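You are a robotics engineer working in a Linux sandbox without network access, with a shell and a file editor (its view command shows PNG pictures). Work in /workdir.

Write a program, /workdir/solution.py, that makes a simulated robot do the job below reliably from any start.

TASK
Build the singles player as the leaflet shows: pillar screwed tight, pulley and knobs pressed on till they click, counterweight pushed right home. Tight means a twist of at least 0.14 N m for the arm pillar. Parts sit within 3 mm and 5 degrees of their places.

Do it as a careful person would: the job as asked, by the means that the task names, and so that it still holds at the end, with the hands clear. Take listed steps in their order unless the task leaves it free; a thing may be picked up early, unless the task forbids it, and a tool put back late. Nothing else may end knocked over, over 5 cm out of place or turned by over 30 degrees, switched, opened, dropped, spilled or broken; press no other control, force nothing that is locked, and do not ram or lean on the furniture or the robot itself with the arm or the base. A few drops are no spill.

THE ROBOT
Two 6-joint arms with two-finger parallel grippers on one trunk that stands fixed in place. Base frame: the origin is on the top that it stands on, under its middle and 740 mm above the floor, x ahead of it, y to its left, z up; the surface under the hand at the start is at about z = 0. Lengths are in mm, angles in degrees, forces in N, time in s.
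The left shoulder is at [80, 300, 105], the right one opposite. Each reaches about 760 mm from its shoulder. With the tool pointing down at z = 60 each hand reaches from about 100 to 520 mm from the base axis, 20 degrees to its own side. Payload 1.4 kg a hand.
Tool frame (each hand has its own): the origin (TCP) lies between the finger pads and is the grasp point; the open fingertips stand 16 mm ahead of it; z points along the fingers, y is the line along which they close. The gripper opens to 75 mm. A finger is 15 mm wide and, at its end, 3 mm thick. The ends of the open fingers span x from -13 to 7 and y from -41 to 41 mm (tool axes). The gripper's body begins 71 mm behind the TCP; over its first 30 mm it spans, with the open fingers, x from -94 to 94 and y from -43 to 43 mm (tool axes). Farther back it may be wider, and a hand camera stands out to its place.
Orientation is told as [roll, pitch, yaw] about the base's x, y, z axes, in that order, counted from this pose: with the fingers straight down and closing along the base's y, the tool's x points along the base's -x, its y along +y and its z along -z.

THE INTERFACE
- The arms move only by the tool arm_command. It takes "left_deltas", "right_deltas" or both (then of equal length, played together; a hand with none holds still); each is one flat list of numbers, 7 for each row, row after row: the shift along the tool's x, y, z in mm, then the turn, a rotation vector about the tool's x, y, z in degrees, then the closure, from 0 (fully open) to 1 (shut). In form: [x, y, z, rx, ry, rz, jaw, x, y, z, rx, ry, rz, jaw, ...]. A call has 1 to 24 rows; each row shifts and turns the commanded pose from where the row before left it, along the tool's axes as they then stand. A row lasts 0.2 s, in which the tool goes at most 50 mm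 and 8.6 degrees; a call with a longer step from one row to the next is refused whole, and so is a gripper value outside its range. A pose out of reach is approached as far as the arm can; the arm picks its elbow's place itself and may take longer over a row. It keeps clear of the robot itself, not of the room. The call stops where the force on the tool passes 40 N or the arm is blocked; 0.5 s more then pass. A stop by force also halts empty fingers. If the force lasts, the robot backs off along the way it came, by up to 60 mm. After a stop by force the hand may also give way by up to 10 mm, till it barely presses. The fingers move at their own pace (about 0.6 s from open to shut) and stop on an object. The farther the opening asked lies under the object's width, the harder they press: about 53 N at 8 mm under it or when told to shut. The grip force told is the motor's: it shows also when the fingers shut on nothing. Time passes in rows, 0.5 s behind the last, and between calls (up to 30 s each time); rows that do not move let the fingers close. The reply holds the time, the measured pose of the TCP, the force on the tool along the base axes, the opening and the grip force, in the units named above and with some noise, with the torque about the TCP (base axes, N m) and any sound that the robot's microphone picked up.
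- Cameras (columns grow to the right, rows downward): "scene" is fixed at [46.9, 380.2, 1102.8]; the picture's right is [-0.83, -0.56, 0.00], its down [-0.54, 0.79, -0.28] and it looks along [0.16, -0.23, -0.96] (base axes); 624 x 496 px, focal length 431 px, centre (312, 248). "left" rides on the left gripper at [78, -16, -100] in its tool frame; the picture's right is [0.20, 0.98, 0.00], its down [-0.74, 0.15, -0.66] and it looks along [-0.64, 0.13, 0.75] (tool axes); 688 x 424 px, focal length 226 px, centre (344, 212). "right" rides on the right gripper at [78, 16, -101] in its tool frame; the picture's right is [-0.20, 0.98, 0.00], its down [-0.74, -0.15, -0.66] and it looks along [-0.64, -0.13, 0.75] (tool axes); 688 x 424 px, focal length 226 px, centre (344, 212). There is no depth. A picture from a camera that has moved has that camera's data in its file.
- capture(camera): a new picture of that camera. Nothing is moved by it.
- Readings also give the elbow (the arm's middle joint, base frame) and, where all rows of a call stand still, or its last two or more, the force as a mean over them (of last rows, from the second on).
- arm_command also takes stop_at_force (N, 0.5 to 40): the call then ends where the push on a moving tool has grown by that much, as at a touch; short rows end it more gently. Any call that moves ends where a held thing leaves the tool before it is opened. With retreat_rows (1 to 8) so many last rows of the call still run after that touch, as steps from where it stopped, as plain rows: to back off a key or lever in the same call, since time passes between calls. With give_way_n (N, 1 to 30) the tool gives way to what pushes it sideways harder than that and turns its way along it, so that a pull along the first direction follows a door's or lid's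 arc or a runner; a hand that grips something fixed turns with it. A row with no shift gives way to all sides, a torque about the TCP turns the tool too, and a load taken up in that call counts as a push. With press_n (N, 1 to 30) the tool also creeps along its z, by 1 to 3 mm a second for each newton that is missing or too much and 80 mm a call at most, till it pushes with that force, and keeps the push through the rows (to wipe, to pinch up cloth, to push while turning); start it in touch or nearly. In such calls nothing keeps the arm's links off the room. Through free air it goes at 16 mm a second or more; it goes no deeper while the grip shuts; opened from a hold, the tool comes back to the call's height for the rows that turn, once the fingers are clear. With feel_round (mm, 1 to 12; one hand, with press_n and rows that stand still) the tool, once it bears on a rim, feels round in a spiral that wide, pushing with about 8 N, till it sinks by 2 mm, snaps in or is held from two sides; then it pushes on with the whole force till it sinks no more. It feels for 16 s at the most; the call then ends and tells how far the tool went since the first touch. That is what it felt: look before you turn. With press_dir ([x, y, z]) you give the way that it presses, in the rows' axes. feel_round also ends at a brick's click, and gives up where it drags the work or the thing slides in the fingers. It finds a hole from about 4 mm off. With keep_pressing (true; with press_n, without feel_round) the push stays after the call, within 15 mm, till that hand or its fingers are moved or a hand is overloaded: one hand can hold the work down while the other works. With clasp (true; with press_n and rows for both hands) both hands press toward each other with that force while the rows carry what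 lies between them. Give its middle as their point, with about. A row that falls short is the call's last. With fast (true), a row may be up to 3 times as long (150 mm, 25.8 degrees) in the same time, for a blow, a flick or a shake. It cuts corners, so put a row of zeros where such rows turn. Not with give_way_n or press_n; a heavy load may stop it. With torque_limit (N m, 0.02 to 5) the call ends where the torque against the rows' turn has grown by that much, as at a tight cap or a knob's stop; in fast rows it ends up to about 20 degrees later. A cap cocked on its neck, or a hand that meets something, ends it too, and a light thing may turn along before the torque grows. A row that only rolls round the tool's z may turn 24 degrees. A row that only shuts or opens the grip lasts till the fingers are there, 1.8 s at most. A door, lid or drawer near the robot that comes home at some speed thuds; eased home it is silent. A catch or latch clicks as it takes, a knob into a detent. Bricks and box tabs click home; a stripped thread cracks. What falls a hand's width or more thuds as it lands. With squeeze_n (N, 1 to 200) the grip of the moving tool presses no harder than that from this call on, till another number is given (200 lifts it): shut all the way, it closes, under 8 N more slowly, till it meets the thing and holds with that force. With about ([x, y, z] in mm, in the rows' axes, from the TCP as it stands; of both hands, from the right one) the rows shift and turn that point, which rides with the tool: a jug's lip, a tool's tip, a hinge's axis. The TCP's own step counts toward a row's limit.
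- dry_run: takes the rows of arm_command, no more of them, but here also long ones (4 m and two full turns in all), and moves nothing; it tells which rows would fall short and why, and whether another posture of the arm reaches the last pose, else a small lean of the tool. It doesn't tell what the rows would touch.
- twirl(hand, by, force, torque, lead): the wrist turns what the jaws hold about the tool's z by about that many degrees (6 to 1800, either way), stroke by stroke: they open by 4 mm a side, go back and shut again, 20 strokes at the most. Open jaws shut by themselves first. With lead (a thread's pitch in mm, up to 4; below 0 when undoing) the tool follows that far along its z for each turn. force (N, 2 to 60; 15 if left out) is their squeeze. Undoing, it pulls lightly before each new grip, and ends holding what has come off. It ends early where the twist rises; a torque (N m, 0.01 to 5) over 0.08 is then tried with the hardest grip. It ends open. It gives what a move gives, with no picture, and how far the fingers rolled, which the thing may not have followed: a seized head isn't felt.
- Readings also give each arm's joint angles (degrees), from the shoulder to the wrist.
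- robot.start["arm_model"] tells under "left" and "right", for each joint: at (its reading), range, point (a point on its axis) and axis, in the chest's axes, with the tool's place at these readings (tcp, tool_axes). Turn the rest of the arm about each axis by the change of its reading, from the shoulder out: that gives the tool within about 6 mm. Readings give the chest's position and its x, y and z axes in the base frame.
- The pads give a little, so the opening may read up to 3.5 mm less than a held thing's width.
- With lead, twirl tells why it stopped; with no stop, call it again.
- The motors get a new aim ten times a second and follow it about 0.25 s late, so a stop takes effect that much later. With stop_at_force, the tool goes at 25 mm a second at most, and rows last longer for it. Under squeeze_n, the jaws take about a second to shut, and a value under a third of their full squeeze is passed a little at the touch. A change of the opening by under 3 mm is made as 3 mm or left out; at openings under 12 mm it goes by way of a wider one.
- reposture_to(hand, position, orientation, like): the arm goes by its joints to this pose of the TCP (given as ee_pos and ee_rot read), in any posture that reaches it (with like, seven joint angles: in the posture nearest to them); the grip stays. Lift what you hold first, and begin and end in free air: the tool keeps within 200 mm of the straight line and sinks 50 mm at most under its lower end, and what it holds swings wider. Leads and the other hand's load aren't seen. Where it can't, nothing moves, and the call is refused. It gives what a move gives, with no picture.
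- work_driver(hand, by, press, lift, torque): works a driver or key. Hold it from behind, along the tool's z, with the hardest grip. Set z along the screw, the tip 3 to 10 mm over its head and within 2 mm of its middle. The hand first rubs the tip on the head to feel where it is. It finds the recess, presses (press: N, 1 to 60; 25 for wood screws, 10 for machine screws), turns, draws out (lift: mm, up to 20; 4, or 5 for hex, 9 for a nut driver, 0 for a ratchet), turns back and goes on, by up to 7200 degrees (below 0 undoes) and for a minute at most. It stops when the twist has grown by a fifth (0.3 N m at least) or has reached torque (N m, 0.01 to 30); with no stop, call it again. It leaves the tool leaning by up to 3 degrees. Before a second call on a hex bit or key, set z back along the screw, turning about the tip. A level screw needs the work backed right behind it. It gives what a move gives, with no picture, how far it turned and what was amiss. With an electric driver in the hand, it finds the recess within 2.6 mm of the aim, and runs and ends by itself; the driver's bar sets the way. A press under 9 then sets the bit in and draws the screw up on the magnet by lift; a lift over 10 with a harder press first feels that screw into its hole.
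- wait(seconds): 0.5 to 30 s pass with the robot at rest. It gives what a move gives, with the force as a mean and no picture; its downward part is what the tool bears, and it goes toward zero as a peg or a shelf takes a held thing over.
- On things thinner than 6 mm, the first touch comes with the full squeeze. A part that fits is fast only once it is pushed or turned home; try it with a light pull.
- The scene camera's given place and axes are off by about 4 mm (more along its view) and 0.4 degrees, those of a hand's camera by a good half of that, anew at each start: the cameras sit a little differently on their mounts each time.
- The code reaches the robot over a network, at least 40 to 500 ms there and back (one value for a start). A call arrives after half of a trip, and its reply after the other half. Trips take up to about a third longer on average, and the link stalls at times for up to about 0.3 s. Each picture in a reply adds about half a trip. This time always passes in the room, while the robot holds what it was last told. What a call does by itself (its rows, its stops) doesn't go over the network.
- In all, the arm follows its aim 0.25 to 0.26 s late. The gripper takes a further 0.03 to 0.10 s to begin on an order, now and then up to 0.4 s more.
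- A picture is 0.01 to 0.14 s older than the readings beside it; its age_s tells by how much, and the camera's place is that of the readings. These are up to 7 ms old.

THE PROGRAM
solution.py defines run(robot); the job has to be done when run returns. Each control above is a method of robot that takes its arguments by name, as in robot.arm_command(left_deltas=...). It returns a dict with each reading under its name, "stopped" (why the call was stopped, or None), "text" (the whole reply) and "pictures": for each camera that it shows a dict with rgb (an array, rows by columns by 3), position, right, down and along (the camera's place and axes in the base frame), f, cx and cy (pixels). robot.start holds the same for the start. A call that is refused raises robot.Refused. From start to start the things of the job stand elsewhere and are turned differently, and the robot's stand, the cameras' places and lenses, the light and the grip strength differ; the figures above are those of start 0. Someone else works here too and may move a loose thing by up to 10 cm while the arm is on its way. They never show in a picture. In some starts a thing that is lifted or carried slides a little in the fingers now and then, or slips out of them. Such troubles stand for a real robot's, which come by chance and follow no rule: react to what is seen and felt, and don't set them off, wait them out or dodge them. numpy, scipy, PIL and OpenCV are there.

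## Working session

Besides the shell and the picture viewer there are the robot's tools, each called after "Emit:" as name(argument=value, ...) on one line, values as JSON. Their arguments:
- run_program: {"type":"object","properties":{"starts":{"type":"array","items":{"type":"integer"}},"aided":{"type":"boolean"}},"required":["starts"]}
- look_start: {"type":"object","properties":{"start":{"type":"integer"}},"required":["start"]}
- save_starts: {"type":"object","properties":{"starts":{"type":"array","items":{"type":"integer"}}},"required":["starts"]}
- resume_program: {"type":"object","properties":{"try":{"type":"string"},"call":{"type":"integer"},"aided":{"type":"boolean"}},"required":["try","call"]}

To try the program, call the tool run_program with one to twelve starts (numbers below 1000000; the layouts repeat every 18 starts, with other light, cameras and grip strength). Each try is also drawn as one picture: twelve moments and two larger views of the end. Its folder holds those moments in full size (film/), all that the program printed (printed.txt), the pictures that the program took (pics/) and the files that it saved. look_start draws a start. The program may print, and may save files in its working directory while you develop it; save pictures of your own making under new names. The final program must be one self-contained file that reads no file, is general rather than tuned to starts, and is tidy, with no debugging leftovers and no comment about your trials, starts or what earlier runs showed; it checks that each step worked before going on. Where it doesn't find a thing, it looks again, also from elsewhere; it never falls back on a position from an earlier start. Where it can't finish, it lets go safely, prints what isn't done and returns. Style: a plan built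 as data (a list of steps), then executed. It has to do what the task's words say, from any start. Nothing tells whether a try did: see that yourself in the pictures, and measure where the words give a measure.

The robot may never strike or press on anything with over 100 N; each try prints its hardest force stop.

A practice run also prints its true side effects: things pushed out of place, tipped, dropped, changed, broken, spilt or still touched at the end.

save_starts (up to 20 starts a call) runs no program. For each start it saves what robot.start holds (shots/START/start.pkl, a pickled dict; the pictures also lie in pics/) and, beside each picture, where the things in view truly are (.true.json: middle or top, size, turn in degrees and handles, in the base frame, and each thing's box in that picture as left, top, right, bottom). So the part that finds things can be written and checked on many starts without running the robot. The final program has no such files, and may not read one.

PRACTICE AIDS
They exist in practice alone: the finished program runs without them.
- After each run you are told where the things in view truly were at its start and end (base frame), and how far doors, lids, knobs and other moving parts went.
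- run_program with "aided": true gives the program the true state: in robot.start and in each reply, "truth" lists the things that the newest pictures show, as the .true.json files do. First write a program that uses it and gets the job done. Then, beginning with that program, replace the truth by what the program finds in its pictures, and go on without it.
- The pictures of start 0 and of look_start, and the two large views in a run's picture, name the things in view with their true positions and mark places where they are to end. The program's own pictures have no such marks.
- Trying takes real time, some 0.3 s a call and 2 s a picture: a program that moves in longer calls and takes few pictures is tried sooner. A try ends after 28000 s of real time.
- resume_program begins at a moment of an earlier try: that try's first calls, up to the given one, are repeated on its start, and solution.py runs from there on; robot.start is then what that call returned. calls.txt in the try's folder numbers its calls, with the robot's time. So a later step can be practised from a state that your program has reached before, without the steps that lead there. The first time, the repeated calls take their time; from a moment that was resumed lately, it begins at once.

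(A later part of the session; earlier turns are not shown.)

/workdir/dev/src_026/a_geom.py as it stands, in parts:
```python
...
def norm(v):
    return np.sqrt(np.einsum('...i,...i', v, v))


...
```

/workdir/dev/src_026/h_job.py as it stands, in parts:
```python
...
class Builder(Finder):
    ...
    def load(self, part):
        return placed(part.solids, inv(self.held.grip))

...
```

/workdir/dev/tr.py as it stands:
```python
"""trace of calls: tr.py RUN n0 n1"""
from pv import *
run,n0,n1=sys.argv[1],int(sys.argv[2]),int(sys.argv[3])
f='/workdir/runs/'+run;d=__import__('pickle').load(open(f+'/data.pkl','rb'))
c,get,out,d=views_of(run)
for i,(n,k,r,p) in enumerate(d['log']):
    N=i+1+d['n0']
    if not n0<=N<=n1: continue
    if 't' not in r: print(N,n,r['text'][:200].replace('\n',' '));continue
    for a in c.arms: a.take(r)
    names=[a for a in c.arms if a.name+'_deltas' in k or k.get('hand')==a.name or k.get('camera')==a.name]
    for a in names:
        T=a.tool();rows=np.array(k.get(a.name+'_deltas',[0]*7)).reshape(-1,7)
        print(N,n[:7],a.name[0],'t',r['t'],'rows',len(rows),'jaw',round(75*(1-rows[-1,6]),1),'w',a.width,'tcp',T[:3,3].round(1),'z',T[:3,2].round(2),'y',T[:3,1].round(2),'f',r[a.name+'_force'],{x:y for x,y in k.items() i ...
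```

```bash
cd /workdir/dev && export OMP_NUM_THREADS=1 OPENBLAS_NUM_THREADS=1 && python3 tr.py 026_start120 351 393 | cut -c1-260 | head -50; for r in ../runs/02*_start{102,84,66,48,30,12}; do [ -f $r/log.txt ] && echo $r && grep "adapter\|gauge" $r/log.txt | head -5 | cut -c1-220; done
```

```text
351 capture taken
352 dry_run left hand would fall short: row 8, 9, 10, 11, 12, 13, 14, 15, 16, 17, 18 (row 8: the arm would meet the other arm; short by 86.0 mm and 17.0 degrees; no clear posture reaches the last pose from here)
353 dry_run left hand would fall short: row 8, 9, 10, 11, 12, 13, 14, 15, 16, 17, 18 (row 8: the arm would meet the other arm; short by 78.0 mm and 16.0 degrees; no clear posture reaches the last pose from here)
354 dry_run left hand would fall short: row 8, 9, 10, 11, 12, 13, 14, 15, 16, 17, 18 (row 8: the arm would meet the other arm; short by 122.0 mm and 24.0 degrees; no clear posture reaches the last pose from here)
355 dry_run left hand would fall short: row 8, 9, 10, 11, 12, 13, 14, 15, 16, 17, 18 (row 8: the arm would meet the other arm; short by 61.0 mm and 12.0 degrees; no clear posture reaches the last pose from here; 
356 dry_run left hand would fall short: row 8, 9, 10, 11, 12, 13, 14, 15, 16, 17, 18 (row 8: the arm would meet the other arm; short by 42.0 mm and 9.0 degrees; no clear posture reaches the last pose from here; i
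357 dry_run left hand would fall short: row 8, 9, 10, 11, 12, 13, 14, 15, 16, 17, 18 (row 8: the arm would meet the other arm; short by 23.0 mm and 5.0 degrees; no clear posture reaches the last pose from here)
358 dry_run left hand would fall short: row 7, 8, 9, 10, 11, 12, 13, 14, 15, 16, 17, 18 (row 7: the arm would meet the other arm; short by 34.0 mm and 7.0 degrees; no clear posture reaches the last pose from here
359 dry_run left hand would fall short: row 8, 9, 10, 11, 12, 13, 14, 15, 16, 17, 18 (row 8: the arm would meet the other arm; short by 38.0 mm and 8.0 degrees; no clear posture reaches the last pose from here; i
360 dry_run left hand would fall short: row 8, 9, 10, 11, 12, 13, 14, 15, 16, 17, 18 (row 8: the arm would meet the other arm; short by 11.0 mm and 2.0 degrees; no clear posture reaches the last pose from here)
361 dry_run left hand would fall short: row 9, 10, 11, 12, 13, 14, 15, 16, 17, 18 (row 9: the arm would meet the other arm; short by 7.0 mm and 2.0 degrees; no clear posture reaches the last pose from here)
362 dry_run left hand would fall short: row 7, 8, 9, 10, 11, 12, 13, 14, 15, 16, 17, 18 (row 7: the arm would meet the other arm; short by 70.0 mm and 14.0 degrees; no clear posture reaches the last pose from her
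363 dry_run left hand would fall short: row 8, 9, 10, 11, 12, 13, 14, 15, 16, 17, 18 (row 8: the arm would meet the other arm; short by 103.0 mm and 21.0 degrees; no clear posture reaches the last pose from here)
364 dry_run left hand would fall short: row 7, 8, 9, 10, 11, 12, 13, 14, 15, 16, 17, 18 (row 7: the arm would meet the other arm; short by 87.0 mm and 18.0 degrees; no clear posture reaches the last pose from her
365 dry_run left hand would fall short: row 8, 9, 10, 11, 12, 13, 14, 15, 16, 17, 18 (row 8: the arm would meet the other arm; short by 22.0 mm and 5.0 degrees; no clear posture reaches the last pose from here; i
366 dry_run left hand would fall short: row 9, 10, 11, 12, 13, 14, 15, 16, 17, 18 (row 9: the arm would meet the other arm; short by 7.0 mm and 1.0 degrees; no clear posture reaches the last pose from here; it do
367 dry_run left hand would fall short: row 13, 14, 15, 16, 17, 18 (row 13: the arm would meet the other arm; short by 36.0 mm and 0.0 degrees; no clear posture reaches the last pose from here)
368 dry_run left hand would fall short: row 7, 8, 9, 10, 11, 12, 13, 14, 15, 16, 17, 18 (row 7: the arm would meet the other arm; short by 16.0 mm and 3.0 degrees; no clear posture reaches the last pose from here
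369 dry_run left hand would fall short: row 7, 8, 9, 10, 11, 12, 13, 14, 15, 16, 17, 18 (row 7: the arm would meet the other arm; short by 133.0 mm and 27.0 degrees; no clear posture reaches the last pose from he
370 dry_run left hand would fall short: row 8, 9, 10, 11, 12, 13, 14, 15, 16, 17, 18 (row 8: the arm would meet the other arm; short by 88.0 mm and 18.0 degrees; no clear posture reaches the last pose from here; 
371 dry_run left hand would fall short: row 8, 9, 10, 11, 12, 13, 14, 15, 16, 17, 18 (row 8: the arm would meet the other arm; short by 78.0 mm and 16.0 degrees; no clear posture reaches the last pose from here)
372 dry_run left hand would fall short: row 8, 9, 10, 11, 12, 13, 14, 15, 16, 17, 18 (row 8: the arm would meet the other arm; short by 120.0 mm and 24.0 degrees; no clear posture reaches the last pose from here;
373 dry_run left hand would fall short: row 8, 9, 10, 11, 12, 13, 14, 15, 16, 17, 18 (row 8: the arm would meet the other arm; short by 72.0 mm and 14.0 degrees; no clear posture reaches the last pose from here)
374 dry_run left hand would fall short: row 8, 9, 10, 11, 12, 13, 14, 15, 16, 17, 18 (row 8: the arm would meet the other arm; short by 122.0 mm and 25.0 degrees; no clear posture reaches the last pose from here)
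375 dry_run left hand would fall short: row 8, 9, 10, 11, 12, 13, 14, 15, 16, 17, 18 (row 8: the arm would meet the other arm; short by 61.0 mm and 12.0 degrees; no clear posture reaches the last pose from here; 
376 dry_run left hand would fall short: row 8, 9, 10, 11, 12, 13, 14, 15, 16, 17, 18 (row 8: the arm would meet the other arm; short by 42.0 mm and 9.0 degrees; no clear posture reaches the last pose from here; i
377 dry_run left hand would fall short: row 7, 8, 9, 10, 11, 12, 13, 14, 15, 16, 17, 18 (row 7: the arm would meet the other arm; short by 19.0 mm and 4.0 degrees; no clear posture reaches the last pose from here
378 dry_run left hand would fall short: row 8, 9, 10, 11, 12, 13, 14, 15, 16, 17, 18 (row 8: the arm would meet the other arm; short by 23.0 mm and 5.0 degrees; no clear posture reaches the last pose from here)
379 dry_run left hand would fall short: row 7, 8, 9, 10, 11, 12, 13, 14, 15, 16, 17, 18 (row 7: the arm would meet the other arm; short by 36.0 mm and 8.0 degrees; no clear posture reaches the last pose from here
380 dry_run left hand would fall short: row 7, 8, 9, 10, 11, 12, 13, 14, 15, 16, 17, 18 (row 7: the arm would meet the other arm; short by 71.0 mm and 14.0 degrees; no clear posture reaches the last pose from her
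381 dry_run left hand would fall short: row 8, 9, 10, 11, 12, 13, 14, 15, 16, 17, 18 (row 8: the arm would meet the other arm; short by 37.0 mm and 8.0 degrees; no clear posture reaches the last pose from here; i
382 dry_run left hand would fall short: row 8, 9, 10, 11, 12, 13, 14, 15, 16, 17, 18 (row 8: the arm would meet the other arm; short by 11.0 mm and 2.0 degrees; no clear posture reaches the last pose from here; i
383 dry_run left hand would fall short: row 9, 10, 11, 12, 13, 14, 15, 16, 17, 18 (row 9: the arm would meet the other arm; short by 6.0 mm and 1.0 degrees; no clear posture reaches the last pose from here)
384 dry_run left hand would fall short: row 7, 8, 9, 10, 11, 12, 13, 14, 15, 16, 17, 18 (row 7: the arm would meet the other arm; short by 70.0 mm and 14.0 degrees; no clear posture reaches the last pose from her
385 dry_run left hand would fall short: row 8, 9, 10, 11, 12, 13, 14, 15, 16, 17, 18 (row 8: the arm would meet the other arm; short by 101.0 mm and 21.0 degrees; no clear posture reaches the last pose from here)
386 dry_run left hand would fall short: row 7, 8, 9, 10, 11, 12, 13, 14, 15, 16, 17, 18 (row 7: the arm would meet the other arm; short by 90.0 mm and 18.0 degrees; no clear posture reaches the last pose from her
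387 dry_run left hand would fall short: row 7, 8, 9, 10, 11, 12, 13, 14, 15, 16, 17, 18 (row 7: the arm would meet the other arm; short by 117.0 mm and 24.0 degrees; no clear posture reaches the last pose from he
388 dry_run left hand would fall short: row 8, 9, 10, 11, 12, 13, 14, 15, 16, 17, 18 (row 8: the arm would meet the other arm; short by 22.0 mm and 5.0 degrees; no clear posture reaches the last pose from here; i
389 dry_run left hand would fall short: row 9, 10, 11, 12, 13, 14, 15, 16, 17, 18 (row 9: the arm would meet the other arm; short by 3.0 mm and 1.0 degrees; no clear posture reaches the last pose from here; it do
390 dry_run left hand would fall short: row 13, 14, 15, 16, 17, 18 (row 13: the arm would meet the other arm; short by 33.0 mm and 0.0 degrees; no clear posture reaches the last pose from here)
391 dry_run left hand would fall short: row 7, 8, 9, 10, 11, 12, 13, 14, 15, 16, 17, 18 (row 7: the arm would meet the other arm; short by 14.0 mm and 3.0 degrees; no clear posture reaches the last pose from here
392 dry_run left hand would fall short: row 7, 8, 9, 10, 11, 12, 13, 14, 15, 16, 17, 18 (row 7: the arm would meet the other arm; short by 165.0 mm and 33.0 degrees; no clear posture reaches the last pose from he
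393 dry_run left hand would fall short: row 7, 8, 9, 10, 11, 12, 13, 14, 15, 16, 17, 18 (row 7: the arm would meet the other arm; short by 135.0 mm and 28.0 degrees; no clear posture reaches the last pose from he
../runs/025_start102
[107 t232] find singles adapter 31 0.83 [120. 207.   7.] 0  TRUE [121.0, 206.0, 7.0] yaw -19.0 tilt 0
gauge [-1.06 -0.03  0.    0.    0.   -0.01] [-0.4  0.   0.2 -0.4 -1.4 -0.5  0.6  0.2  0.6  1.2  2.4 -0.3  0.2 -0.8] [ 0.1 -0.2 -0.2  3.5  1.2 -2.7  0.5  0.1  0.9 13.4  3.4 -2.7 -0.1 -0.4]
[295 t532] plan singles adapter left final cost [0.2 0.2] q [ 46. -24. 148.  56.  91.  31.] [ 28.   9. 102.  69.  91. -77.]
[298 t538] study adapter merit [0.86 0.83] change [ 0.6 -0.9  0.   0.   0.   0. ] at [120. 207.   7.] 0  TRUE [121.0, 206.0, 7.0] yaw -19.0 tilt 0
[328 t576] check adapter merit [0.86 0.84] [-0.3  0.3  1.2 -1.5 -0.3  0. ] fast False  TRUE rel[ 0.1 -0.1 -0.2] yaw -108.0 tilt 0 plinth [340.0, 160.0] -90.0
../runs/024_start84
[80 t217] find singles adapter 31 0.86 [119. 207.   7.] 0  TRUE [121.0, 206.0, 7.0] yaw -19.0 tilt 0
gauge [-0.74 -0.1   0.    0.    0.    0.03] [-0.3  0.2  0.1 -0.3 -1.3 -0.4  0.5  0.2  0.6  1.3  1.8 -0.3  0.1 -0.9] [ 0.1 -0.3 -0.5  3.9  0.9 -2.9  0.4  0.1  0.5 13.9  2.5 -4.2 -0.4 -0.4]
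[287 t497] plan singles adapter left final cost [0.1 0.1] q [ 46. -24. 148.  56.  91.  31.] [ 12.  10. 101.  69.  91.  72.]
[290 t504] study adapter merit [0.83 0.8 ] change [ 2.3 -1.6  0.   0.   0.   0. ] at [121. 206.   7.] 0  TRUE [121.0, 206.0, 7.0] yaw -19.0 tilt 0
[317 t536] check adapter merit [0.84 0.84] [ 0.6  0.2  1.2 -1.6  0.4  0. ] fast False  TRUE rel[ 0.1 -0.1 -0.2] yaw 57.0 tilt 0 plinth [340.0, 160.0] -90.0
../runs/023_start66
[82 t214] find singles adapter 32 0.86 [119. 207.   7.] 0  TRUE [121.0, 206.0, 7.0] yaw -19.0 tilt 0
gauge [-0.44  0.5   0.    0.    0.   -0.03] [-0.3  0.1  0.7 -0.9 -1.4 -0.4  0.5  0.2  0.5  1.3  2.3  2.2  0.1 -0.8] [ 0.1 -0.1 -0.5  3.9  1.1 -2.8  0.4  0.1  0.5 13.9  3.  -4.  -0.2 -0.4]
[248 t577] find singles adapter 14 0.77 [120. 207.   7.] 0  TRUE [121.0, 206.0, 7.0] yaw -19.0 tilt 0
[469 t977] plan singles adapter left final cost [0.1 0. ] q [ 52. -33. 151.  56.  95.  37.] [ 20.  10. 100.  63.  92.   5.]
[472 t982] study adapter merit [0.8  0.79] change [1.4 0.2 0.  0.  0.  0. ] at [121. 207.   7.] 0  TRUE [121.0, 206.0, 7.0] yaw -19.0 tilt 0
../runs/022_start48
[83 t242] find singles adapter 32 0.84 [120. 207.   7.] 0  TRUE [121.0, 206.0, 7.0] yaw -19.0 tilt 0
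gauge [-0.65  0.34  0.    0.    0.    0.02] [-0.4  0.2  0.1 -0.4 -1.4 -0.6  0.5  0.2  0.6  1.3  2.  -1.   0.1 -0.9] [ 0.1 -0.1 -0.5  4.   1.1 -3.   0.4  0.1  0.5 14.   3.1 -4.4 -0.2 -0.5]
[279 t538] plan singles adapter left final cost [0.1 0. ] q [ 51. -33. 151.  56.  95.  36.] [ 20.  10. 100.  63.  92.   5.]
[282 t544] study adapter merit [0.78 0.82] change [ 1.2 -0.5  0.   0.   0.   0. ] at [121. 206.   7.] 0  TRUE [121.0, 206.0, 7.0] yaw -19.0 tilt 0
[310 t574] check adapter merit [0.77 0.84] [ 0.3 -0.8  1.1 -0.4  0.   0. ] fast False  TRUE rel[ 0.1  0.9 -0.2] yaw -18.0 tilt 0 plinth [340.0, 160.0] -90.0
```

```bash
cd /workdir && cat > dev/fr.py <<'EOF'
import re,glob,sys,collections
import numpy as np
S=collections.defaultdict(list);N=collections.Counter()
for f in sorted(glob.glob('/workdir/runs/'+sys.argv[1]+'/log.txt')):
    L=open(f).read().split('\n');part=None;k=0;true=None;cr=None;fr=None
    for i,l in enumerate(L):
        m=re.search(r'\] plan (.*?) (left|right) ',l)
        if m: part=m[1];k=0
        m=re.search(r'held .*TRUE rel\[(.*?)\].*tilt (\d+)',l)
        if m: true=(np.array(m[1].split(),float),int(m[2]))
        m=re.search(r'creep ([\d.]+) (\w+) short ([-\d.]+) lateral \[(.*?)\]',l)
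        if m: cr=(m[2],float(m[3]),np.linalg.norm(np.array(m[4].split(),float)))
        m=re.search(r'feel_round.*first touch: \[(.*?)\]',l)
        if m: fr=np.array(m[1].split(','),float)
        m=re.search(r'\] enter ([-\d.]+) of ([\d.]+)',l)
        if m:
            k+=1;N[part,k==1]+=1
            nxt=next((x for x in L[i+1:] if 'held' in x or 'check' in x or 'TROUBLE' in x),'')
            t=re.search(r'TRUE rel\[(.*?)\].*tilt (\d+)',nxt)
            if fr is not None or 'held' in nxt: S[part].append(f"{f.split('/')[-2]:14} k{k} creep {cr[0][0]} {cr[1]:5.1f} lat {cr[2]:.1f} fr {fr} enter {m[1]} -> {'OK   ' if 'check' in nxt else 'again'} {t[1] if t else ''} tilt {t[2] if t else ''}")
            fr=None
for p,v in S.items():
    print(p,N[p,True]);print('\n'.join('   '+x for x in v if ' k1' in x or ' k2' in x))
EOF
python3 dev/fr.py '02[3-6]*'
```

```text
idler wheel 48
   023_start58    k1 creep F  20.6 lat 1.5 fr [ 0.9 -0.4  0. ] enter 17.7 -> again  3.6  4.  27.4 tilt 2
   023_start59    k1 creep F  17.4 lat 0.8 fr [0.3 0.4 0.5] enter -0.2 -> OK    -0.2  0.1  0.4 tilt 0
   023_start61    k1 creep F  16.9 lat 0.7 fr [  0.4   0.3 -17. ] enter -1.1 -> OK    -0.2  0.   0.4 tilt 0
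   023_start66    k1 creep F  19.8 lat 1.2 fr [0.5 0.7 0.1] enter 19.5 -> again  0.8  3.  26.4 tilt 3
   024_start76    k1 creep F  16.8 lat 0.9 fr [ -0.3   0.5 -16.4] enter -0.5 -> OK     0.1 -0.6  0.4 tilt 0
   024_start82    k1 creep F  16.8 lat 0.2 fr [  0.1  -0.7 -16. ] enter 0.8 -> OK    -0.1 -0.6  0.4 tilt 0
   024_start89    k1 creep F  16.5 lat 0.1 fr [  0.4   0.3 -16.5] enter 0.3 -> OK    -0.2  0.   0.4 tilt 0
   025_start94    k1 creep F  16.5 lat 0.3 fr [ -0.3   0.5 -16.8] enter -0.1 -> OK     0.1 -0.6  0.4 tilt 0
   026_start108   k1 creep F  17.3 lat 0.2 fr [  0.1   0.7 -16.7] enter 0.2 -> OK    -0.2  0.   0.4 tilt 0
   026_start113   k1 creep F  16.8 lat 0.6 fr [  0.2  -0.2 -17. ] enter -0.5 -> OK    -0.2  0.1  0.4 tilt 0
   026_start114   k1 creep F  16.5 lat 0.4 fr [0.3 0.6 0.2] enter -0.3 -> OK     0.  -0.6  0.4 tilt 0
   026_start117   k1 creep F  16.5 lat 0.1 fr [  0.3   0.6 -17.1] enter -1.0 -> OK    -0.2  0.   0.4 tilt 0
   026_start120   k1 creep F  19.7 lat 0.8 fr [ -0.8   0.2 -15.5] enter 3.5 -> OK    -0.2  0.   0.4 tilt 0
   026_start130   k1 creep T  16.1 lat 0.4 fr [  0.1   0.4 -14.9] enter 1.4 -> OK    0.2 0.4 0.4 tilt 0
volume knob 47
   023_start58    k1 creep F   9.5 lat 0.4 fr [ 0.6 -0.2 -0.3] enter 1.2 -> OK    0.6 0.9 0.  tilt 0
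   023_start62    k1 creep F  20.7 lat 1.2 fr [ 0.9 -0.3  0. ] enter 9.5 -> again  0.   0.3 15.  tilt 179
   023_start62    k2 creep F   9.8 lat 1.8 fr [ 0.9 -0.2  0. ] enter 9.7 -> again  0.   0.3 14.  tilt 180
   023_start63    k1 creep F  13.6 lat 0.3 fr [ 0.7 -0.3 -0.3] enter 1.0 -> OK    0.  0.1 0.  tilt 0
   023_start64    k1 creep F   8.4 lat 0.4 fr [-0.4  0.3 -7.1] enter -3.2 -> OK    -0.3  0.5  0.  tilt 0
   023_start66    k1 creep F   7.5 lat 1.2 fr [ 0.   0.6 -0.5] enter -0.7 -> OK    0.  0.1 0.  tilt 0
   023_start67    k1 creep F  41.7 lat 1.6 fr [ 2.7 -0.5 -0.4] enter 40.3 -> again 18.5 -8.7 42.  tilt 5
   023_start67    k2 creep F  41.9 lat 0.5 fr [1.7 0.1 0. ] enter 40.4 -> again 16.9 -6.4 42.  tilt 7
   023_start67    k1 creep F  42.7 lat 1.7 fr [ 5.3 -1.  -0.3] enter 40.8 -> again 12.3 -3.5 42.  tilt 4
   023_start67    k2 creep F  42.3 lat 2.2 fr [ 5.6 -0.9  0.1] enter 40.5 -> again  9.2 -3.9 41.  tilt 4
   024_start76    k1 creep F  16.6 lat 0.7 fr [ 0.3  1.6 -0.1] enter 8.4 -> again -6.4  1.6 17.  tilt 1
   024_start76    k2 creep F   8.6 lat 1.2 fr [ 0.1  1.1 -0.2] enter 8.3 -> again -3.5  0.3 18.  tilt 2
   024_start87    k1 creep F   8.6 lat 0.2 fr [ 0.3  0.5 -0.3] enter -1.2 -> OK    0.  0.1 0.  tilt 0
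   025_start102   k1 creep F   7.8 lat 0.3 fr [ 0.1 -0.8 -7.5] enter -0.4 -> OK    0.  0.1 0.  tilt 0
   025_start105   k1 creep F  10.6 lat 0.4 fr [ 0.2  0.6 -1.1] enter -0.1 -> OK    0.  0.1 0.  tilt 0
   025_start106   k1 creep F   8.1 lat 0.6 fr [ 0.   0.5 -1.1] enter -0.9 -> OK    0.  0.1 0.  tilt 0
   025_start107   k1 creep F  10.6 lat 0.8 fr [-0.9 -1.3 -8.1] enter 0.6 -> OK    0.  0.1 0.  tilt 0
   025_start90    k1 creep F  10.8 lat 0.8 fr [ 0.8  0.1 -0.4] enter 10.1 -> again  4.   1.1 15.  tilt 2
   025_start90    k2 creep F  10.8 lat 0.1 fr [ 0.9  0.7 -0.3] enter 10.5 -> again  3.   1.1 13.  tilt 1
   025_start91    k1 creep F  14.9 lat 1.0 fr [ 0.3  0.6 -0.3] enter -0.5 -> OK    -1.1 -0.8  0.  tilt 0
   025_start94    k1 creep F   9.1 lat 0.1 fr [ 0.6  0.1 -0.3] enter 0.8 -> OK    -0.4  1.   0.  tilt 0
   026_start108   k1 creep F  13.3 lat 0.1 fr [-0.6 -0.8 -7.6] enter 0.8 -> OK    0.  0.1 0.  tilt 0
   026_start114   k1 creep F   9.3 lat 0.5 fr [-0.7 -0.7 -7.8] enter 1.3 -> OK     0.1 -0.5  0.  tilt 0
   026_start116   k1 creep F   8.3 lat 1.0 fr [ 0.5 -0.2 -0.3] enter 1.1 -> OK     0.1 -0.6  0.  tilt 0
   026_start120   k1 creep F  13.6 lat 1.4 fr [  0.8  -1.1 -10. ] enter -0.1 -> OK    0.  0.1 0.  tilt 0
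   026_start129   k1 creep F  25.2 lat 0.4 fr [-0.2  0.2 -0.4] enter -0.5 -> OK    -0.9 -0.1  0.  tilt 0
   026_start130   k1 creep F   9.1 lat 0.5 fr [ 0.6  0.2 -0.2] enter 1.6 -> OK    0.6 0.9 0.  tilt 0
speed knob 45
   023_start58    k1 creep F   9.0 lat 0.4 fr [ 1.4  2.7 -5.3] enter 3.1 -> again -1.3  1.7  4.  tilt 11
   023_start58    k2 creep T   6.7 lat 2.8 fr [-1.  -0.7 -3.6] enter 5.0 -> OK     0.5 -0.5  0.  tilt 0
   023_start61    k1 creep F  13.3 lat 1.2 fr [-0.1  0.4 -1. ] enter -1.7 -> OK    0.2 0.3 0.  tilt 0
   023_start63    k1 creep F   8.4 lat 1.1 fr [-0.1 -0.4 -7.4] enter 0.6 -> OK    0.2 0.3 0.  tilt 0
   023_start65    k1 creep F   9.1 lat 0.2 fr [-0.5  0.2 -1. ] enter 0.4 -> OK     0.7 -0.6  0.  tilt 0
   023_start66    k1 creep F   9.2 lat 0.2 fr [-0.1  0.5 -9.8] enter 0.1 -> OK    0.2 1.3 0.  tilt 0
   024_start82    k1 creep F   7.4 lat 1.2 fr [ 0.4  0.8 -0.9] enter -0.1 -> OK    0.3 0.8 0.  tilt 0
   024_start83    k1 creep F  10.4 lat 0.4 fr [ 1.3  0.1 -0.1] enter 10.5 -> again -1.8  2.  15.  tilt 1
   024_start83    k2 creep F  10.3 lat 0.4 fr [1.5 0.  0. ] enter 10.1 -> again -3.6  0.6 18.  tilt 1
   024_start85    k1 creep F  10.4 lat 0.5 fr [ 0.8  0.5 -6. ] enter 1.6 -> OK     0.7 -0.6  0.  tilt 0
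   024_start87    k1 creep F  11.1 lat 0.9 fr [-0.5 -1.  -7.6] enter -0.3 -> OK     0.2 -0.7  0.  tilt 0
   025_start102   k1 creep F   7.8 lat 1.2 fr [ 3.5  5.4 -4.7] enter 5.6 -> again -15.8  -1.7  35.  tilt 57
   025_start106   k1 creep F   7.9 lat 1.4 fr [ 0.2  1.  -0.3] enter -0.3 -> OK    0.2 0.3 0.  tilt 0
   025_start107   k1 creep F  12.3 lat 0.7 fr [ 0.6 -0.8 -8.3] enter 0.0 -> OK    0.2 0.3 0.  tilt 0
   025_start111   k1 creep F   7.7 lat 0.3 fr [ 0.3  0.2 -1.1] enter -1.0 -> OK    -0.4  0.8  0.  tilt 0
   025_start90    k1 creep F   8.4 lat 0.8 fr [-0.5  0.5 -1.2] enter -1.6 -> OK    0.2 0.3 0.  tilt 0
   025_start91    k1 creep F  16.8 lat 1.8 fr [-0.3  0.4 -1.5] enter 0.1 -> OK    -0.4  0.6  0.  tilt 0
   025_start92    k1 creep F   7.4 lat 0.7 fr [ 0.7 -0.4 -0.4] enter -0.1 -> OK    0.2 0.3 0.  tilt 0
   025_start94    k1 creep F  17.5 lat 0.5 fr [-0.5 -0.2 -9.3] enter 1.3 -> OK     0.5 -0.5  1.  tilt 0
   026_start112   k1 creep F  10.9 lat 0.9 fr [ 4.6  8.7 -6.3] enter 3.3 -> again -5.   4.1 16.  tilt 47
   026_start112   k2 creep F  13.2 lat 3.9 fr [-1.5 -3.3 -3.5] enter 6.2 -> again 11.9 -6.7 15.  tilt 49
   026_start112   k1 creep F  11.0 lat 0.2 fr [ 6.7 -2.9 -1.9] enter 9.2 -> again  2.9 12.3 19.  tilt 172
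   026_start112   k2 creep F  12.2 lat 1.1 fr [ 1.9  0.6 -1.4] enter 9.9 -> again  0.8 11.5 16.  tilt 168
   026_start117   k1 creep F  13.8 lat 0.1 fr [-0.2 -1.3 -8.2] enter 1.3 -> OK    0.2 0.3 0.  tilt 0
   026_start119   k1 creep F  12.2 lat 0.1 fr [-0.5 -0.1 -1.1] enter -3.0 -> OK     0.7 -0.6  0.  tilt 0
   026_start122   k1 creep F  16.8 lat 0.1 fr [-0.3  0.2 -1.1] enter -1.0 -> OK     0.4 -0.6  0.  tilt 0
   026_start130   k1 creep F  11.2 lat 0.6 fr [ 0.8  0.8 -8.5] enter 2.9 -> OK    0.6 0.5 0.  tilt 0
brass bearing 45
   023_start59    k1 creep F  45.7 lat 0.8 fr [ 0.3  0.3 -2.9] enter 40.8 -> OK     0.3 -0.1  0.  tilt 0
   023_start60    k1 creep F  45.4 lat 0.1 fr [-0.2 -0.1 -4. ] enter 40.9 -> OK    0.3 0.2 0.  tilt 1
   023_start61    k1 creep F  48.4 lat 1.2 fr [-0.2 -0.4 -3.1] enter 40.2 -> OK     0.1 -0.1  0.  tilt 1
   023_start63    k1 creep F  45.3 lat 0.4 fr [-0.5 -0.1 -3.4] enter 41.4 -> OK     0.1 -0.1  0.  tilt 0
   023_start65    k1 creep F  45.1 lat 0.3 fr [-0.9 -0.4 -3.2] enter 39.8 -> OK    -0.3 -1.4  1.  tilt 2
   023_start66    k1 creep F  44.7 lat 0.4 fr [-0.5  0.2 -3.4] enter 39.9 -> OK     0.1 -0.1  0.  tilt 0
   023_start67    k1 creep F  45.5 lat 0.2 fr [ 0.3 -0.4 -3.7] enter 40.4 -> OK     0.5 -0.2  0.  tilt 1
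   024_start73    k1 creep F  45.0 lat 0.4 fr [ 0.1  0.  -3.9] enter 40.4 -> OK     0.3 -0.5  0.  tilt 1
   024_start76    k1 creep F  45.8 lat 0.3 fr [-0.4 -0.1 -5.2] enter 38.8 -> OK     0.4 -0.1  0.  tilt 1
   024_start78    k1 creep F  46.1 lat 0.4 fr [ 0.3 -0.3 -3. ] enter 40.5 -> OK     0.2 -0.8  0.  tilt 0
   024_start83    k1 creep F  44.8 lat 0.6 fr [ 0.3  0.5 -4.6] enter 38.5 -> OK    -0.3 -1.4  0.  tilt 1
   024_start84    k1 creep F  45.6 lat 1.2 fr [-0.5  0.3 -4. ] enter 39.9 -> OK     0.1 -0.1  0.  tilt 0
   024_start85    k1 creep F  45.0 lat 0.4 fr [ 0.3 -0.7 -3.3] enter 39.4 -> OK    -0.5 -0.4  0.  tilt 1
   024_start87    k1 creep F  45.2 lat 0.6 fr [ 0.1  0.3 -3.4] enter 40.7 -> OK     0.1 -1.1  0.  tilt 1
   024_start88    k1 creep F  46.1 lat 0.4 fr [-0.1 -0.4 -3.7] enter 40.7 -> OK     0.1 -0.1  0.  tilt 1
   024_start89    k1 creep F  46.2 lat 1.0 fr [-1.5 -1.1 -3.8] enter 42.4 -> OK     0.1 -0.1  0.  tilt 0
   025_start102   k1 creep F  45.1 lat 0.8 fr [-0.4  0.1 -4.5] enter 40.6 -> OK     0.1 -0.1  0.  tilt 2
   025_start103   k1 creep F  45.6 lat 0.5 fr [-0.5 -0.1 -5. ] enter 39.9 -> OK     0.5 -0.2  0.  tilt 1
   025_start105   k1 creep F  45.0 lat 0.5 fr [-0.6 -0.2 -3.6] enter 39.7 -> OK    -0.9 -1.1  0.  tilt 1
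   025_start106   k1 creep F  45.6 lat 1.0 fr [ 0.4 -0.3 -3. ] enter 40.8 -> OK     0.1 -0.1  0.  tilt 2
   025_start111   k1 creep F  46.3 lat 0.3 fr [ 0.2  0.8 -3.7] enter 40.5 -> OK    -0.1  0.4  0.  tilt 1
   025_start94    k1 creep F  45.0 lat 0.8 fr [-0.2  0.6 -3.5] enter 39.7 -> OK     0.4 -0.1  0.  tilt 0
   025_start96    k1 creep F  45.7 lat 0.6 fr [ 0.3  0.1 -2.9] enter 41.6 -> OK    0.3 0.2 0.  tilt 0
   026_start108   k1 creep F  44.9 lat 1.4 fr [-0.4  0.8 -3.4] enter 40.0 -> OK    -0.9 -0.1  0.  tilt 1
   026_start112   k1 creep F  47.0 lat 0.1 fr [ 0.5  0.9 -4. ] enter 42.7 -> OK    -0.5  1.  42.  tilt 16
   026_start114   k1 creep T  44.6 lat 0.9 fr [-0.3 -0.4 -3.5] enter 39.1 -> OK    0.3 0.2 0.  tilt 1
   026_start115   k1 creep T  44.3 lat 0.1 fr [ 0.2  0.7 -2.9] enter 39.9 -> OK     0.1 -0.1  0.  tilt 0
   026_start116   k1 creep F  46.0 lat 0.2 fr [ 0.2  0.1 -3. ] enter 41.4 -> OK     0.5 -1.   0.  tilt 1
   026_start120   k1 creep F  45.7 lat 0.4 fr [-0.4 -0.3 -3.7] enter 41.0 -> OK     0.1 -0.1  0.  tilt 0
   026_start122   k1 creep F  45.0 lat 0.5 fr [-0.6 -0.1 -3.7] enter 38.0 -> OK    -0.4  1.4  0.  tilt 0
   026_start130   k1 creep F  45.5 lat 0.4 fr [-0.4  0.4 -4.3] enter 40.2 -> OK     0.4 -0.1  0.  tilt 1
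tone arm 38
   023_start60    k1 creep F  27.5 lat 0.2 fr [-0.5  0.2 -0.6] enter -0.8 -> OK    0.2 0.6 0.  tilt 0
   023_start65    k1 creep T  20.5 lat 0.1 fr None enter 6.4 -> again -1.3  1.1 33.  tilt 177
   025_start102   k1 creep F  23.1 lat 0.9 fr [ 0.7  0.1 -0.8] enter -0.7 -> OK    -0.9  0.3  0.  tilt 0
   025_start106   k1 creep F  24.4 lat 0.1 fr [0.2 0.  0.3] enter 0.4 -> OK    -0.9  0.3  0.  tilt 0
   026_start114   k1 creep F  24.7 lat 0.6 fr [-0.1  0.2 -0.6] enter -0.6 -> OK     0.2 -0.4  0.  tilt 0
motor pulley 48
   023_start61    k1 creep F   6.3 lat 0.7 fr [ 0.8  0.1 -0.1] enter -0.3 -> OK     0.2 -0.4  0.  tilt 0
   023_start63    k1 creep F   9.0 lat 0.7 fr [ 0.6  0.1 -0.4] enter 1.1 -> OK     0.2 -0.4  0.  tilt 0
   023_start64    k1 creep F  10.4 lat 0.2 fr [ 0.6  0.1 -0.1] enter 1.1 -> OK    -0.2 -0.2  0.  tilt 0
   023_start66    k1 creep F   9.7 lat 0.5 fr [ 0.   0.7 -0.1] enter 0.4 -> OK     0.2 -0.4  0.  tilt 0
   024_start85    k1 creep F   9.8 lat 0.4 fr [ 1.9 -0.1 -9.3] enter 0.3 -> OK    -0.6 -1.2  0.  tilt 0
   025_start92    k1 creep F   9.2 lat 0.6 fr [ 0.9 -0.3  0. ] enter -0.2 -> OK     0.2 -0.4  0.  tilt 0
   026_start108   k1 creep F  13.5 lat 0.6 fr [ 0.7 -0.1 -0.2] enter 1.9 -> OK    0.2 0.6 0.  tilt 0
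   026_start115   k1 creep F  15.0 lat 1.1 fr [ 0.6  0.1 -0.2] enter 0.8 -> OK    0.2 0.6 0.  tilt 0
   026_start117   k1 creep F  13.7 lat 0.5 fr [ 0.7  0.  -0.1] enter -0.1 -> OK     0.2 -0.4  0.  tilt 0
   026_start119   k1 creep F  14.4 lat 0.6 fr [ 0.6  0.  -0.1] enter 1.0 -> OK     0.4 -1.   0.  tilt 0
   026_start122   k1 creep F  16.0 lat 0.6 fr [ 0.6  0.1 -0.1] enter 1.7 -> OK    0.2 1.2 0.  tilt 0
   026_start129   k1 creep F   9.0 lat 0.6 fr [-1.1 -1.1  3.9] enter 7.0 -> again -0.4  0.3 18.  tilt 1
arm rest 44
   023_start62    k1 creep F  13.7 lat 0.8 fr [ 1.1 -0.5  0.2] enter 0.1 -> OK     0.6 -0.6  0.  tilt 0
   023_start64    k1 creep F  14.7 lat 0.8 fr [ 2.3  2.8 -4.1] enter 5.7 -> OK     -1.6  24.5 -10.  tilt 109
   023_start67    k1 creep F  15.5 lat 0.8 fr [0.8 0.9 0.1] enter -1.6 -> OK     0.6 -0.3  0.  tilt 0
   024_start73    k1 creep F  10.6 lat 0.8 fr [0.6 1.1 0. ] enter -1.0 -> OK     0.4 -1.   0.  tilt 0
   024_start76    k1 creep F  14.6 lat 0.3 fr [0.9 0.2 0.1] enter 0.0 -> OK    -1.   1.4  0.  tilt 0
   024_start84    k1 creep F  12.5 lat 1.3 fr [-0.2  1.3  0.2] enter -1.6 -> OK    -0.4  1.   0.  tilt 0
   025_start100   k1 creep F  11.3 lat 1.1 fr [-2.4  0.7 -3.4] enter -2.0 -> OK    -0.3  0.2  0.  tilt 0
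   025_start106   k1 creep F  13.0 lat 0.3 fr [  1.1  -1.  -10.3] enter -0.8 -> OK    -0.4  0.   0.  tilt 0
   025_start111   k1 creep F  17.6 lat 0.5 fr [0.7 0.7 0. ] enter -0.5 -> OK    -0.6 -0.4  0.  tilt 0
   025_start91    k1 creep F  10.0 lat 0.8 fr [ 0.8  0.6 -0.1] enter 0.5 -> OK    -0.6 -0.8  0.  tilt 0
   026_start108   k1 creep F  16.1 lat 0.9 fr [0.  1.2 0.2] enter 0.5 -> OK    -1.4  0.   0.  tilt 0
   026_start130   k1 creep F  12.6 lat 0.2 fr [-1.2 -1.1 -9.8] enter 0.2 -> OK    -0.2  0.3  0.  tilt 0
singles adapter 45
   023_start64    k1 creep F  20.3 lat 0.3 fr [ 0.6 -0.1  0.7] enter 0.2 -> OK    -0.1 -0.4 -0.2 tilt 0
   024_start74    k1 creep F  14.6 lat 0.5 fr [-1.3 -0.7 -0.5] enter 0.9 -> OK     0.1 -0.1 -0.2 tilt 0
   024_start78    k1 creep F  16.0 lat 1.0 fr [  0.2  -0.7 -14.9] enter 0.2 -> OK     0.3  0.2 -0.2 tilt 0
   024_start93    k1 creep F  23.5 lat 1.0 fr [  0.2  -0.9 -11. ] enter 1.2 -> OK    -0.1  0.4 -6.2 tilt 4
   024_start93    k2 creep F  24.2 lat 0.4 fr [ 2.6 -3.  -9.8] enter 11.8 -> again  0.1 -0.5 15.8 tilt 4
   024_start93    k10 creep F  22.9 lat 1.7 fr [ 0.7  0.  -5.2] enter 1.0 -> OK    -0.1  0.4 -6.2 tilt 4
   024_start93    k11 creep F  23.7 lat 2.4 fr [ 0.8 -0.3 -1.1] enter 1.9 -> OK     0.1 -0.5 -6.2 tilt 4
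   024_start93    k12 creep F  24.7 lat 0.2 fr [ 1.4 -3.5 -7.6] enter 16.5 -> again  1.1 -0.3 14.8 tilt 8
   024_start93    k13 creep F  24.8 lat 0.9 fr [ 1.5 -3.2 -8.4] enter 15.6 -> again  1.3 -1.3 18.8 tilt 7
   024_start93    k14 creep F  24.4 lat 0.3 fr [ 2.5 -2.7 -8.8] enter 15.0 -> again  1.3 -1.3 15.8 tilt 7
   024_start93    k15 creep F  24.4 lat 0.7 fr [ 0.9 -0.3 -1.2] enter 23.9 -> again  1.7 -3.2 16.8 tilt 8
   024_start93    k16 creep F  24.0 lat 1.5 fr [ 2.4 -3.8 -9.2] enter 14.2 -> again  2.3 -1.1 16.8 tilt 6
   024_start93    k17 creep F  23.7 lat 0.4 fr [  1.5  -3.7 -10. ] enter 13.1 -> again  tilt 
   025_start90    k1 creep F  14.7 lat 1.4 fr [ 0.6 -0.5 -0.4] enter -0.5 -> OK     0.1  0.9 -0.2 tilt 0
   025_start92    k1 creep F  15.5 lat 1.3 fr [ 0.  -2.1 -0.7] enter 1.0 -> OK     0.1 -0.1 -0.2 tilt 0
   026_start113   k1 creep F  15.8 lat 0.5 fr [0.  0.4 0.6] enter -0.7 -> OK     0.3 -0.1 -0.2 tilt 0
   026_start115   k1 creep F  17.7 lat 0.7 fr [0.5 0.  0.1] enter -0.7 -> OK     0.1 -0.1 -0.2 tilt 0
   026_start129   k1 creep F  16.4 lat 0.9 fr [-0.3  0.3 -1.9] enter -6.2 -> OK    -0.1  0.4 -6.2 tilt 4
platter hub 47
   023_start65    k1 creep F  34.9 lat 0.9 fr [ 0.7 -0.2 -0.3] enter -0.6 -> OK     0.5 -0.2  0.  tilt 0
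   025_start102   k1 creep F  41.4 lat 0.5 fr [ 0.   0.2 -0.2] enter 0.4 -> OK     0.1 -0.1  0.  tilt 0
   025_start103   k1 creep F  39.6 lat 0.1 fr [ 0.1  0.3 -0.1] enter 0.3 -> OK    -0.5 -0.4  0.  tilt 0
   026_start115   k1 creep F  40.0 lat 1.0 fr [ 0.8 -0.2 -0.3] enter -0.4 -> OK     0.1 -0.1  0.  tilt 0
spoked platter 49
   023_start67    k1 creep F  10.9 lat 0.6 fr [-0.7  0.5 -0.1] enter 3.7 -> again -0.3 -1.4 15.  tilt 1
   023_start67    k2 creep T   6.2 lat 0.7 fr None enter 4.0 -> again  0.5 -0.2 15.  tilt 1
   026_start119   k1 creep F  10.0 lat 2.5 fr [ 0.3  1.8 -2.4] enter 7.0 -> again -1.5 -0.6 16.  tilt 11
   026_start129   k1 creep F  12.4 lat 0.5 fr [ 0.1  0.5 -1.3] enter -7.6 -> OK    -0.1  0.4 -7.  tilt 7
arm pillar 42
   023_start67    k1 creep F  14.6 lat 0.3 fr [ 0.2  0.1 -0.9] enter 2.0 -> OK    -0.6 -0.2  4.  tilt 0
   025_start91    k1 creep F  15.0 lat 0.9 fr [-0.2  0.5  1.1] enter 3.2 -> OK     0.2 -0.9  4.  tilt 0
   025_start94    k1 creep F   6.3 lat 0.8 fr [ 0.  -0.4 -1.4] enter -0.1 -> OK    -0.6  0.6  4.  tilt 0
   026_start119   k1 creep F  13.3 lat 0.9 fr [ 0.4 -0.1 -3.1] enter 0.8 -> OK    -0.6 -0.2  4.  tilt 0
   026_start130   k1 creep F  12.9 lat 1.0 fr [-0.1  0.  -6.8] enter 1.4 -> OK    -0.6  0.6  4.  tilt 0
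counterweight 35
   024_start76    k1 creep F  29.7 lat 0.3 fr None enter 26.2 -> again  0.4  4.  33.1 tilt 87
   024_start76    k2 creep T  23.3 lat 0.5 fr None enter 25.7 -> again  0.4  0.  33.1 tilt 88
   024_start84    k1 creep T  22.5 lat 2.5 fr None enter 23.8 -> again  0.7  7.  32.  tilt 90
   024_start84    k2 creep F  24.1 lat 5.5 fr None enter 10.7 -> again  2.7 21.  34.  tilt 92
   025_start94    k1 creep T  23.7 lat 0.3 fr None enter 25.8 -> again -1.8  6.  31.3 tilt 90
   025_start94    k2 creep F  24.2 lat 0.8 fr None enter 25.5 -> again -0.8 10.  31.2 tilt 91
   025_start96    k1 creep F  27.5 lat 1.0 fr None enter 27.5 -> again -1.3  7.  30.6 tilt 91
   025_start96    k2 creep F  27.8 lat 1.1 fr None enter 27.6 -> again -4.3  6.  28.7 tilt 91
```

```bash
cd /workdir/dev && export OMP_NUM_THREADS=1 OPENBLAS_NUM_THREADS=1 && python3 tr.py 026_start112 896 915 | cut -c1-230; python3 - <<'EOF'
import pickle,glob,re,numpy as np
rows=[]
for f in sorted(glob.glob('/workdir/runs/02[56]*/data.pkl')):
    d=pickle.load(open(f,'rb'));t=0
    for n,k,r,p in d['log']:
        if 't' in r:
            if 'feel_round' in k:
                m=re.search(r'first touch: \[(.*?)\]',r['text']);v=np.array(m[1].split(','),float) if m else np.zeros(3)
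                rows.append((round(r['t']-t,1),round(np.hypot(*v[:2]),1),v[2],(r['stopped'] or '')[33:60]))
            t=r['t']
import collections
G=collections.defaultdict(list)
for r in rows:G[r[3]].append(r[:3])
for g,v in G.items(): print(repr(g),len(v),sorted(v))
EOF
```

```text
896 capture taken
897 arm_com r t 1200.9 rows 3 jaw 0.0 w 18.5 tcp [267.2 237.9  82.2] z [ 0.25  0.56 -0.79] y [-0.92  0.4  -0.01] f [1.7, 3.6, 1.5] {} 
898 arm_com r t 1201.7 rows 1 jaw 0.0 w 18.5 tcp [267.3 238.2  80.8] z [ 0.25  0.56 -0.79] y [-0.92  0.4  -0.01] f [-1.6, -5.3, -1.7] {} 
899 arm_com r t 1202.6 rows 1 jaw 0.0 w 18.5 tcp [267.3 238.2  80.8] z [ 0.25  0.56 -0.79] y [-0.92  0.4  -0.01] f [-1.6, -3.7, -0.4] {} 
900 arm_com r t 1203.5 rows 1 jaw 0.0 w 18.5 tcp [268.3 239.4  80.6] z [ 0.26  0.56 -0.79] y [-0.92  0.4  -0.01] f [3.7, 7.8, 3.6] {} 
901 arm_com r t 1204.3 rows 1 jaw 0.0 w 18.5 tcp [266.4 236.4  77.8] z [ 0.25  0.55 -0.8 ] y [-0.92  0.4  -0.01] f [-3.4, -9.3, -2.2] {} 
902 capture taken
903 arm_com r t 1205.6 rows 1 jaw 0.0 w 18.5 tcp [268.1 238.8  80.2] z [ 0.25  0.56 -0.79] y [-0.91  0.4  -0.01] f [1.2, 0.6, 0.1] {} 
904 arm_com r t 1206.5 rows 1 jaw 0.0 w 18.5 tcp [268.1 238.9  77.5] z [ 0.25  0.56 -0.79] y [-0.91  0.4  -0.01] f [1.4, 2.7, 1.6] {} 
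905 arm_com r t 1207.3 rows 1 jaw 0.0 w 18.5 tcp [268.3 238.7  77.3] z [ 0.26  0.56 -0.79] y [-0.91  0.41 -0.01] f [2.3, 7.0, 3.3] {} 
906 arm_com r t 1208.2 rows 1 jaw 0.0 w 18.5 tcp [267.2 239.1  77.2] z [ 0.25  0.56 -0.79] y [-0.92  0.4  -0.01] f [4.6, 7.0, 4.6] {} 
907 arm_com r t 1209.0 rows 1 jaw 0.0 w 18.5 tcp [268.3 238.3  77.4] z [ 0.25  0.56 -0.79] y [-0.92  0.4  -0.01] f [3.2, 6.0, 4.2] {} 
908 arm_com r t 1210.1 rows 2 jaw 0.0 w 18.5 tcp [268.3 238.4  77.3] z [ 0.25  0.56 -0.79] y [-0.92  0.4  -0.01] f [0.7, 1.1, 1.1] {} 
909 arm_com r t 1216.5 rows 3 jaw 0.0 w 18.8 tcp [273.7 246.9  71.1] z [ 0.28  0.62 -0.73] y [-0.92  0.4  -0.01] f [-0.5, 0.1, -0.4] {'press_n': 8, 'feel_round': 9} stopped in row 3 (right hand): it sank and bears again, or i
910 repostu r t 1217.3 rows 1 jaw 75 w 18.8 tcp [273.3 247.   71.3] z [ 0.28  0.62 -0.73] y [-0.92  0.4  -0.01] f [-0.4, 0.5, -0.5] {'hand': 'right', 'position': [283.6000000000001, 239.0, 69.20000000000007], 'orientation': [np.fl
911 arm_com r t 1219.0 rows 5 jaw 0.0 w 18.8 tcp [273.6 248.   70.2] z [ 0.26  0.57 -0.78] y [-0.91  0.4  -0.01] f [-4.6, -10.5, -2.0] {} 
912 arm_com r t 1220.2 rows 3 jaw 0.0 w 18.8 tcp [273.9 247.3  69.4] z [ 0.26  0.57 -0.78] y [-0.91  0.41 -0.01] f [-0.5, -0.9, 5.9] {} 
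913 arm_com r t 1221.2 rows 2 jaw 0.0 w 18.8 tcp [273.4 248.   70.3] z [ 0.26  0.57 -0.78] y [-0.91  0.41 -0.01] f [-1.9, -6.0, 0.7] {} 
914 arm_com r t 1222.8 rows 5 jaw 0.0 w 18.8 tcp [273.5 247.1  82.3] z [ 0.26  0.56 -0.78] y [-0.91  0.41 -0.01] f [-2.2, -6.8, -1.7] {} 
915 capture taken
'' 63 [(17.2, np.float64(0.9), np.float64(0.0)), (17.2, np.float64(7.3), np.float64(-1.9)), (17.3, np.float64(0.4), np.float64(-4.5)), (17.3, np.float64(0.5), np.float64(-3.7)), (17.3, np.float64(0.5), np.float64(-3.5)), (17.3, np.float64(0.6), np.float64(-3.6)), (17.4, np.float64(0.6), np.float64(-4.3)), (17.4, np.float64(2.0), np.float64(-1.4)), (17.4, np.float64(3.6), np.float64(-3.5)), (17.4, np.float64(4.8), np.float64(-1.1)), (17.4, np.float64(5.5), np.float64(-1.6)), (17.5, np.float64(0.3), np.float64(-2.9)), (17.5, np.float64(0.7), np.float64(-2.9)), (17.5, np.float64(0.8), np.float64(-3.7)), (17.5, np.float64(0.9), np.float64(-3.4)), (17.5, np.float64(1.8), np.float64(-2.4)), (17.6, np.float64(0.2), np.float64(-3.0)), (17.6, np.float64(0.5), np.float64(-5.0)), (17.6, np.float64(0.5), np.float64(-3.0)), (17.6, np.float64(0.6), np.float64(-3.7)), (17.6, np.float64(0.6), np.float64(-3.5)), (17.6, np.float64(1.1), np.float64(-0.3)), (17.6, np.float64(1.1), np.float64(-0.2)), (17.6, np.float64(5.2), np.float64(-0.8)), (17.7, np.float64(0.6), np.float64(-0.2)), (17.8, np.float64(1.0), np.float64(-4.0)), (17.8, np.float64(5.6), np.float64(-1.4)), (17.9, np.float64(0.8), np.float64(-0.4)), (18.0, np.float64(0.5), np.float64(-1.5)), (18.0, np.float64(0.6), np.float64(-0.3)), (18.0, np.float64(1.6), np.float64(3.9)), (18.1, np.float64(0.4), np.float64(-3.1)), (18.1, np.float64(1.1), np.float64(-8.5)), (18.2, np.float64(0.5), np.float64(-0.3)), (18.2, np.float64(0.8), np.float64(-0.4)),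 (18.2, np.float64(0.9), np.float64(-0.4)), (18.2, np.float64(1.0), np.float64(-0.3)), (18.3, np.float64(0.6), np.float64(-0.2)), (18.3, np.float64(0.6), np.float64(-0.1)), (18.3, np.float64(0.7), np.float64(0.2)), (18.3, np.float64(1.2), np.float64(0.2)), (18.4, np.float64(0.6), np.float64(-0.1)), (18.4, np.float64(0.7), np.float64(-0.2)), (18.4, np.float64(1.0), np.float64(-0.1)), (18.4, np.float64(2.1), np.float64(-0.7)), (18.5, np.float64(0.5), np.float64(0.1)), (18.5, np.float64(0.7), np.float64(-0.1)), (18.6, np.float64(0.4), np.float64(0.6)), (18.6, np.float64(0.7), np.float64(-0.3)), (18.6, np.float64(0.8), np.float64(-0.4)), (18.7, np.float64(1.0), np.float64(0.0)), (18.8, np.float64(0.5), np.float64(1.1)), (18.9, np.float64(0.5), np.float64(-1.3)), (18.9, np.float64(0.7), np.float64(-0.8)), (19.0, np.float64(0.4), np.float64(-1.9)), (19.1, np.float64(0.4), np.float64(-1.4)), (19.2, np.float64(0.2), np.float64(0.3)), (19.6, np.float64(0.2), np.float64(-0.6)), (19.7, np.float64(0.3), np.float64(-0.4)), (19.7, np.float64(2.5), np.float64(-3.4)), (19.9, np.float64(0.3), np.float64(-0.1)), (20.0, np.float64(0.2), np.float64(-0.2)), (20.1, np.float64(0.8), np.float64(-0.3))]
' sank and bears again, or i' 17 [(3.0, np.float64(0.8), np.float64(-7.5)), (3.2, np.float64(1.0), np.float64(-7.8)), (3.6, np.float64(1.3), np.float64(-8.2)), (3.7, np.float64(1.6), np.float64(-8.1)), (3.8, np.float64(1.0), np.float64(-7.6)), (3.9, np.float64(1.6), np.float64(-9.8)), (4.0, np.float64(0.3), np.float64(-17.0)), (4.2, np.float64(1.0), np.float64(-8.3)), (4.5, np.float64(0.1), np.float64(-6.8)), (4.5, np.float64(1.5), np.float64(-10.3)), (5.8, np.float64(1.4), np.float64(-8.8)), (6.4, np.float64(9.8), np.float64(-6.3)), (8.0, np.float64(6.4), np.float64(-4.7)), (8.2, np.float64(0.5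), np.float64(-1.1)), (11.8, np.float64(1.4), np.float64(-10.0)), (17.2, np.float64(0.6), np.float64(-1.1)), (18.4, np.float64(0.5), np.float64(-9.3))]
'sank and bears again, or is' 9 [(3.2, np.float64(0.4), np.float64(-14.9)), (3.3, np.float64(0.8), np.float64(-15.5)), (3.9, np.float64(0.6), np.float64(-16.8)), (4.4, np.float64(0.7), np.float64(-16.7)), (4.6, np.float64(0.7), np.float64(-17.1)), (6.4, np.float64(0.7), np.float64(-1.2)), (8.1, np.float64(0.5), np.float64(-1.1)), (8.5, np.float64(0.4), np.float64(-1.1)), (12.1, np.float64(0.4), np.float64(-1.1))]
```

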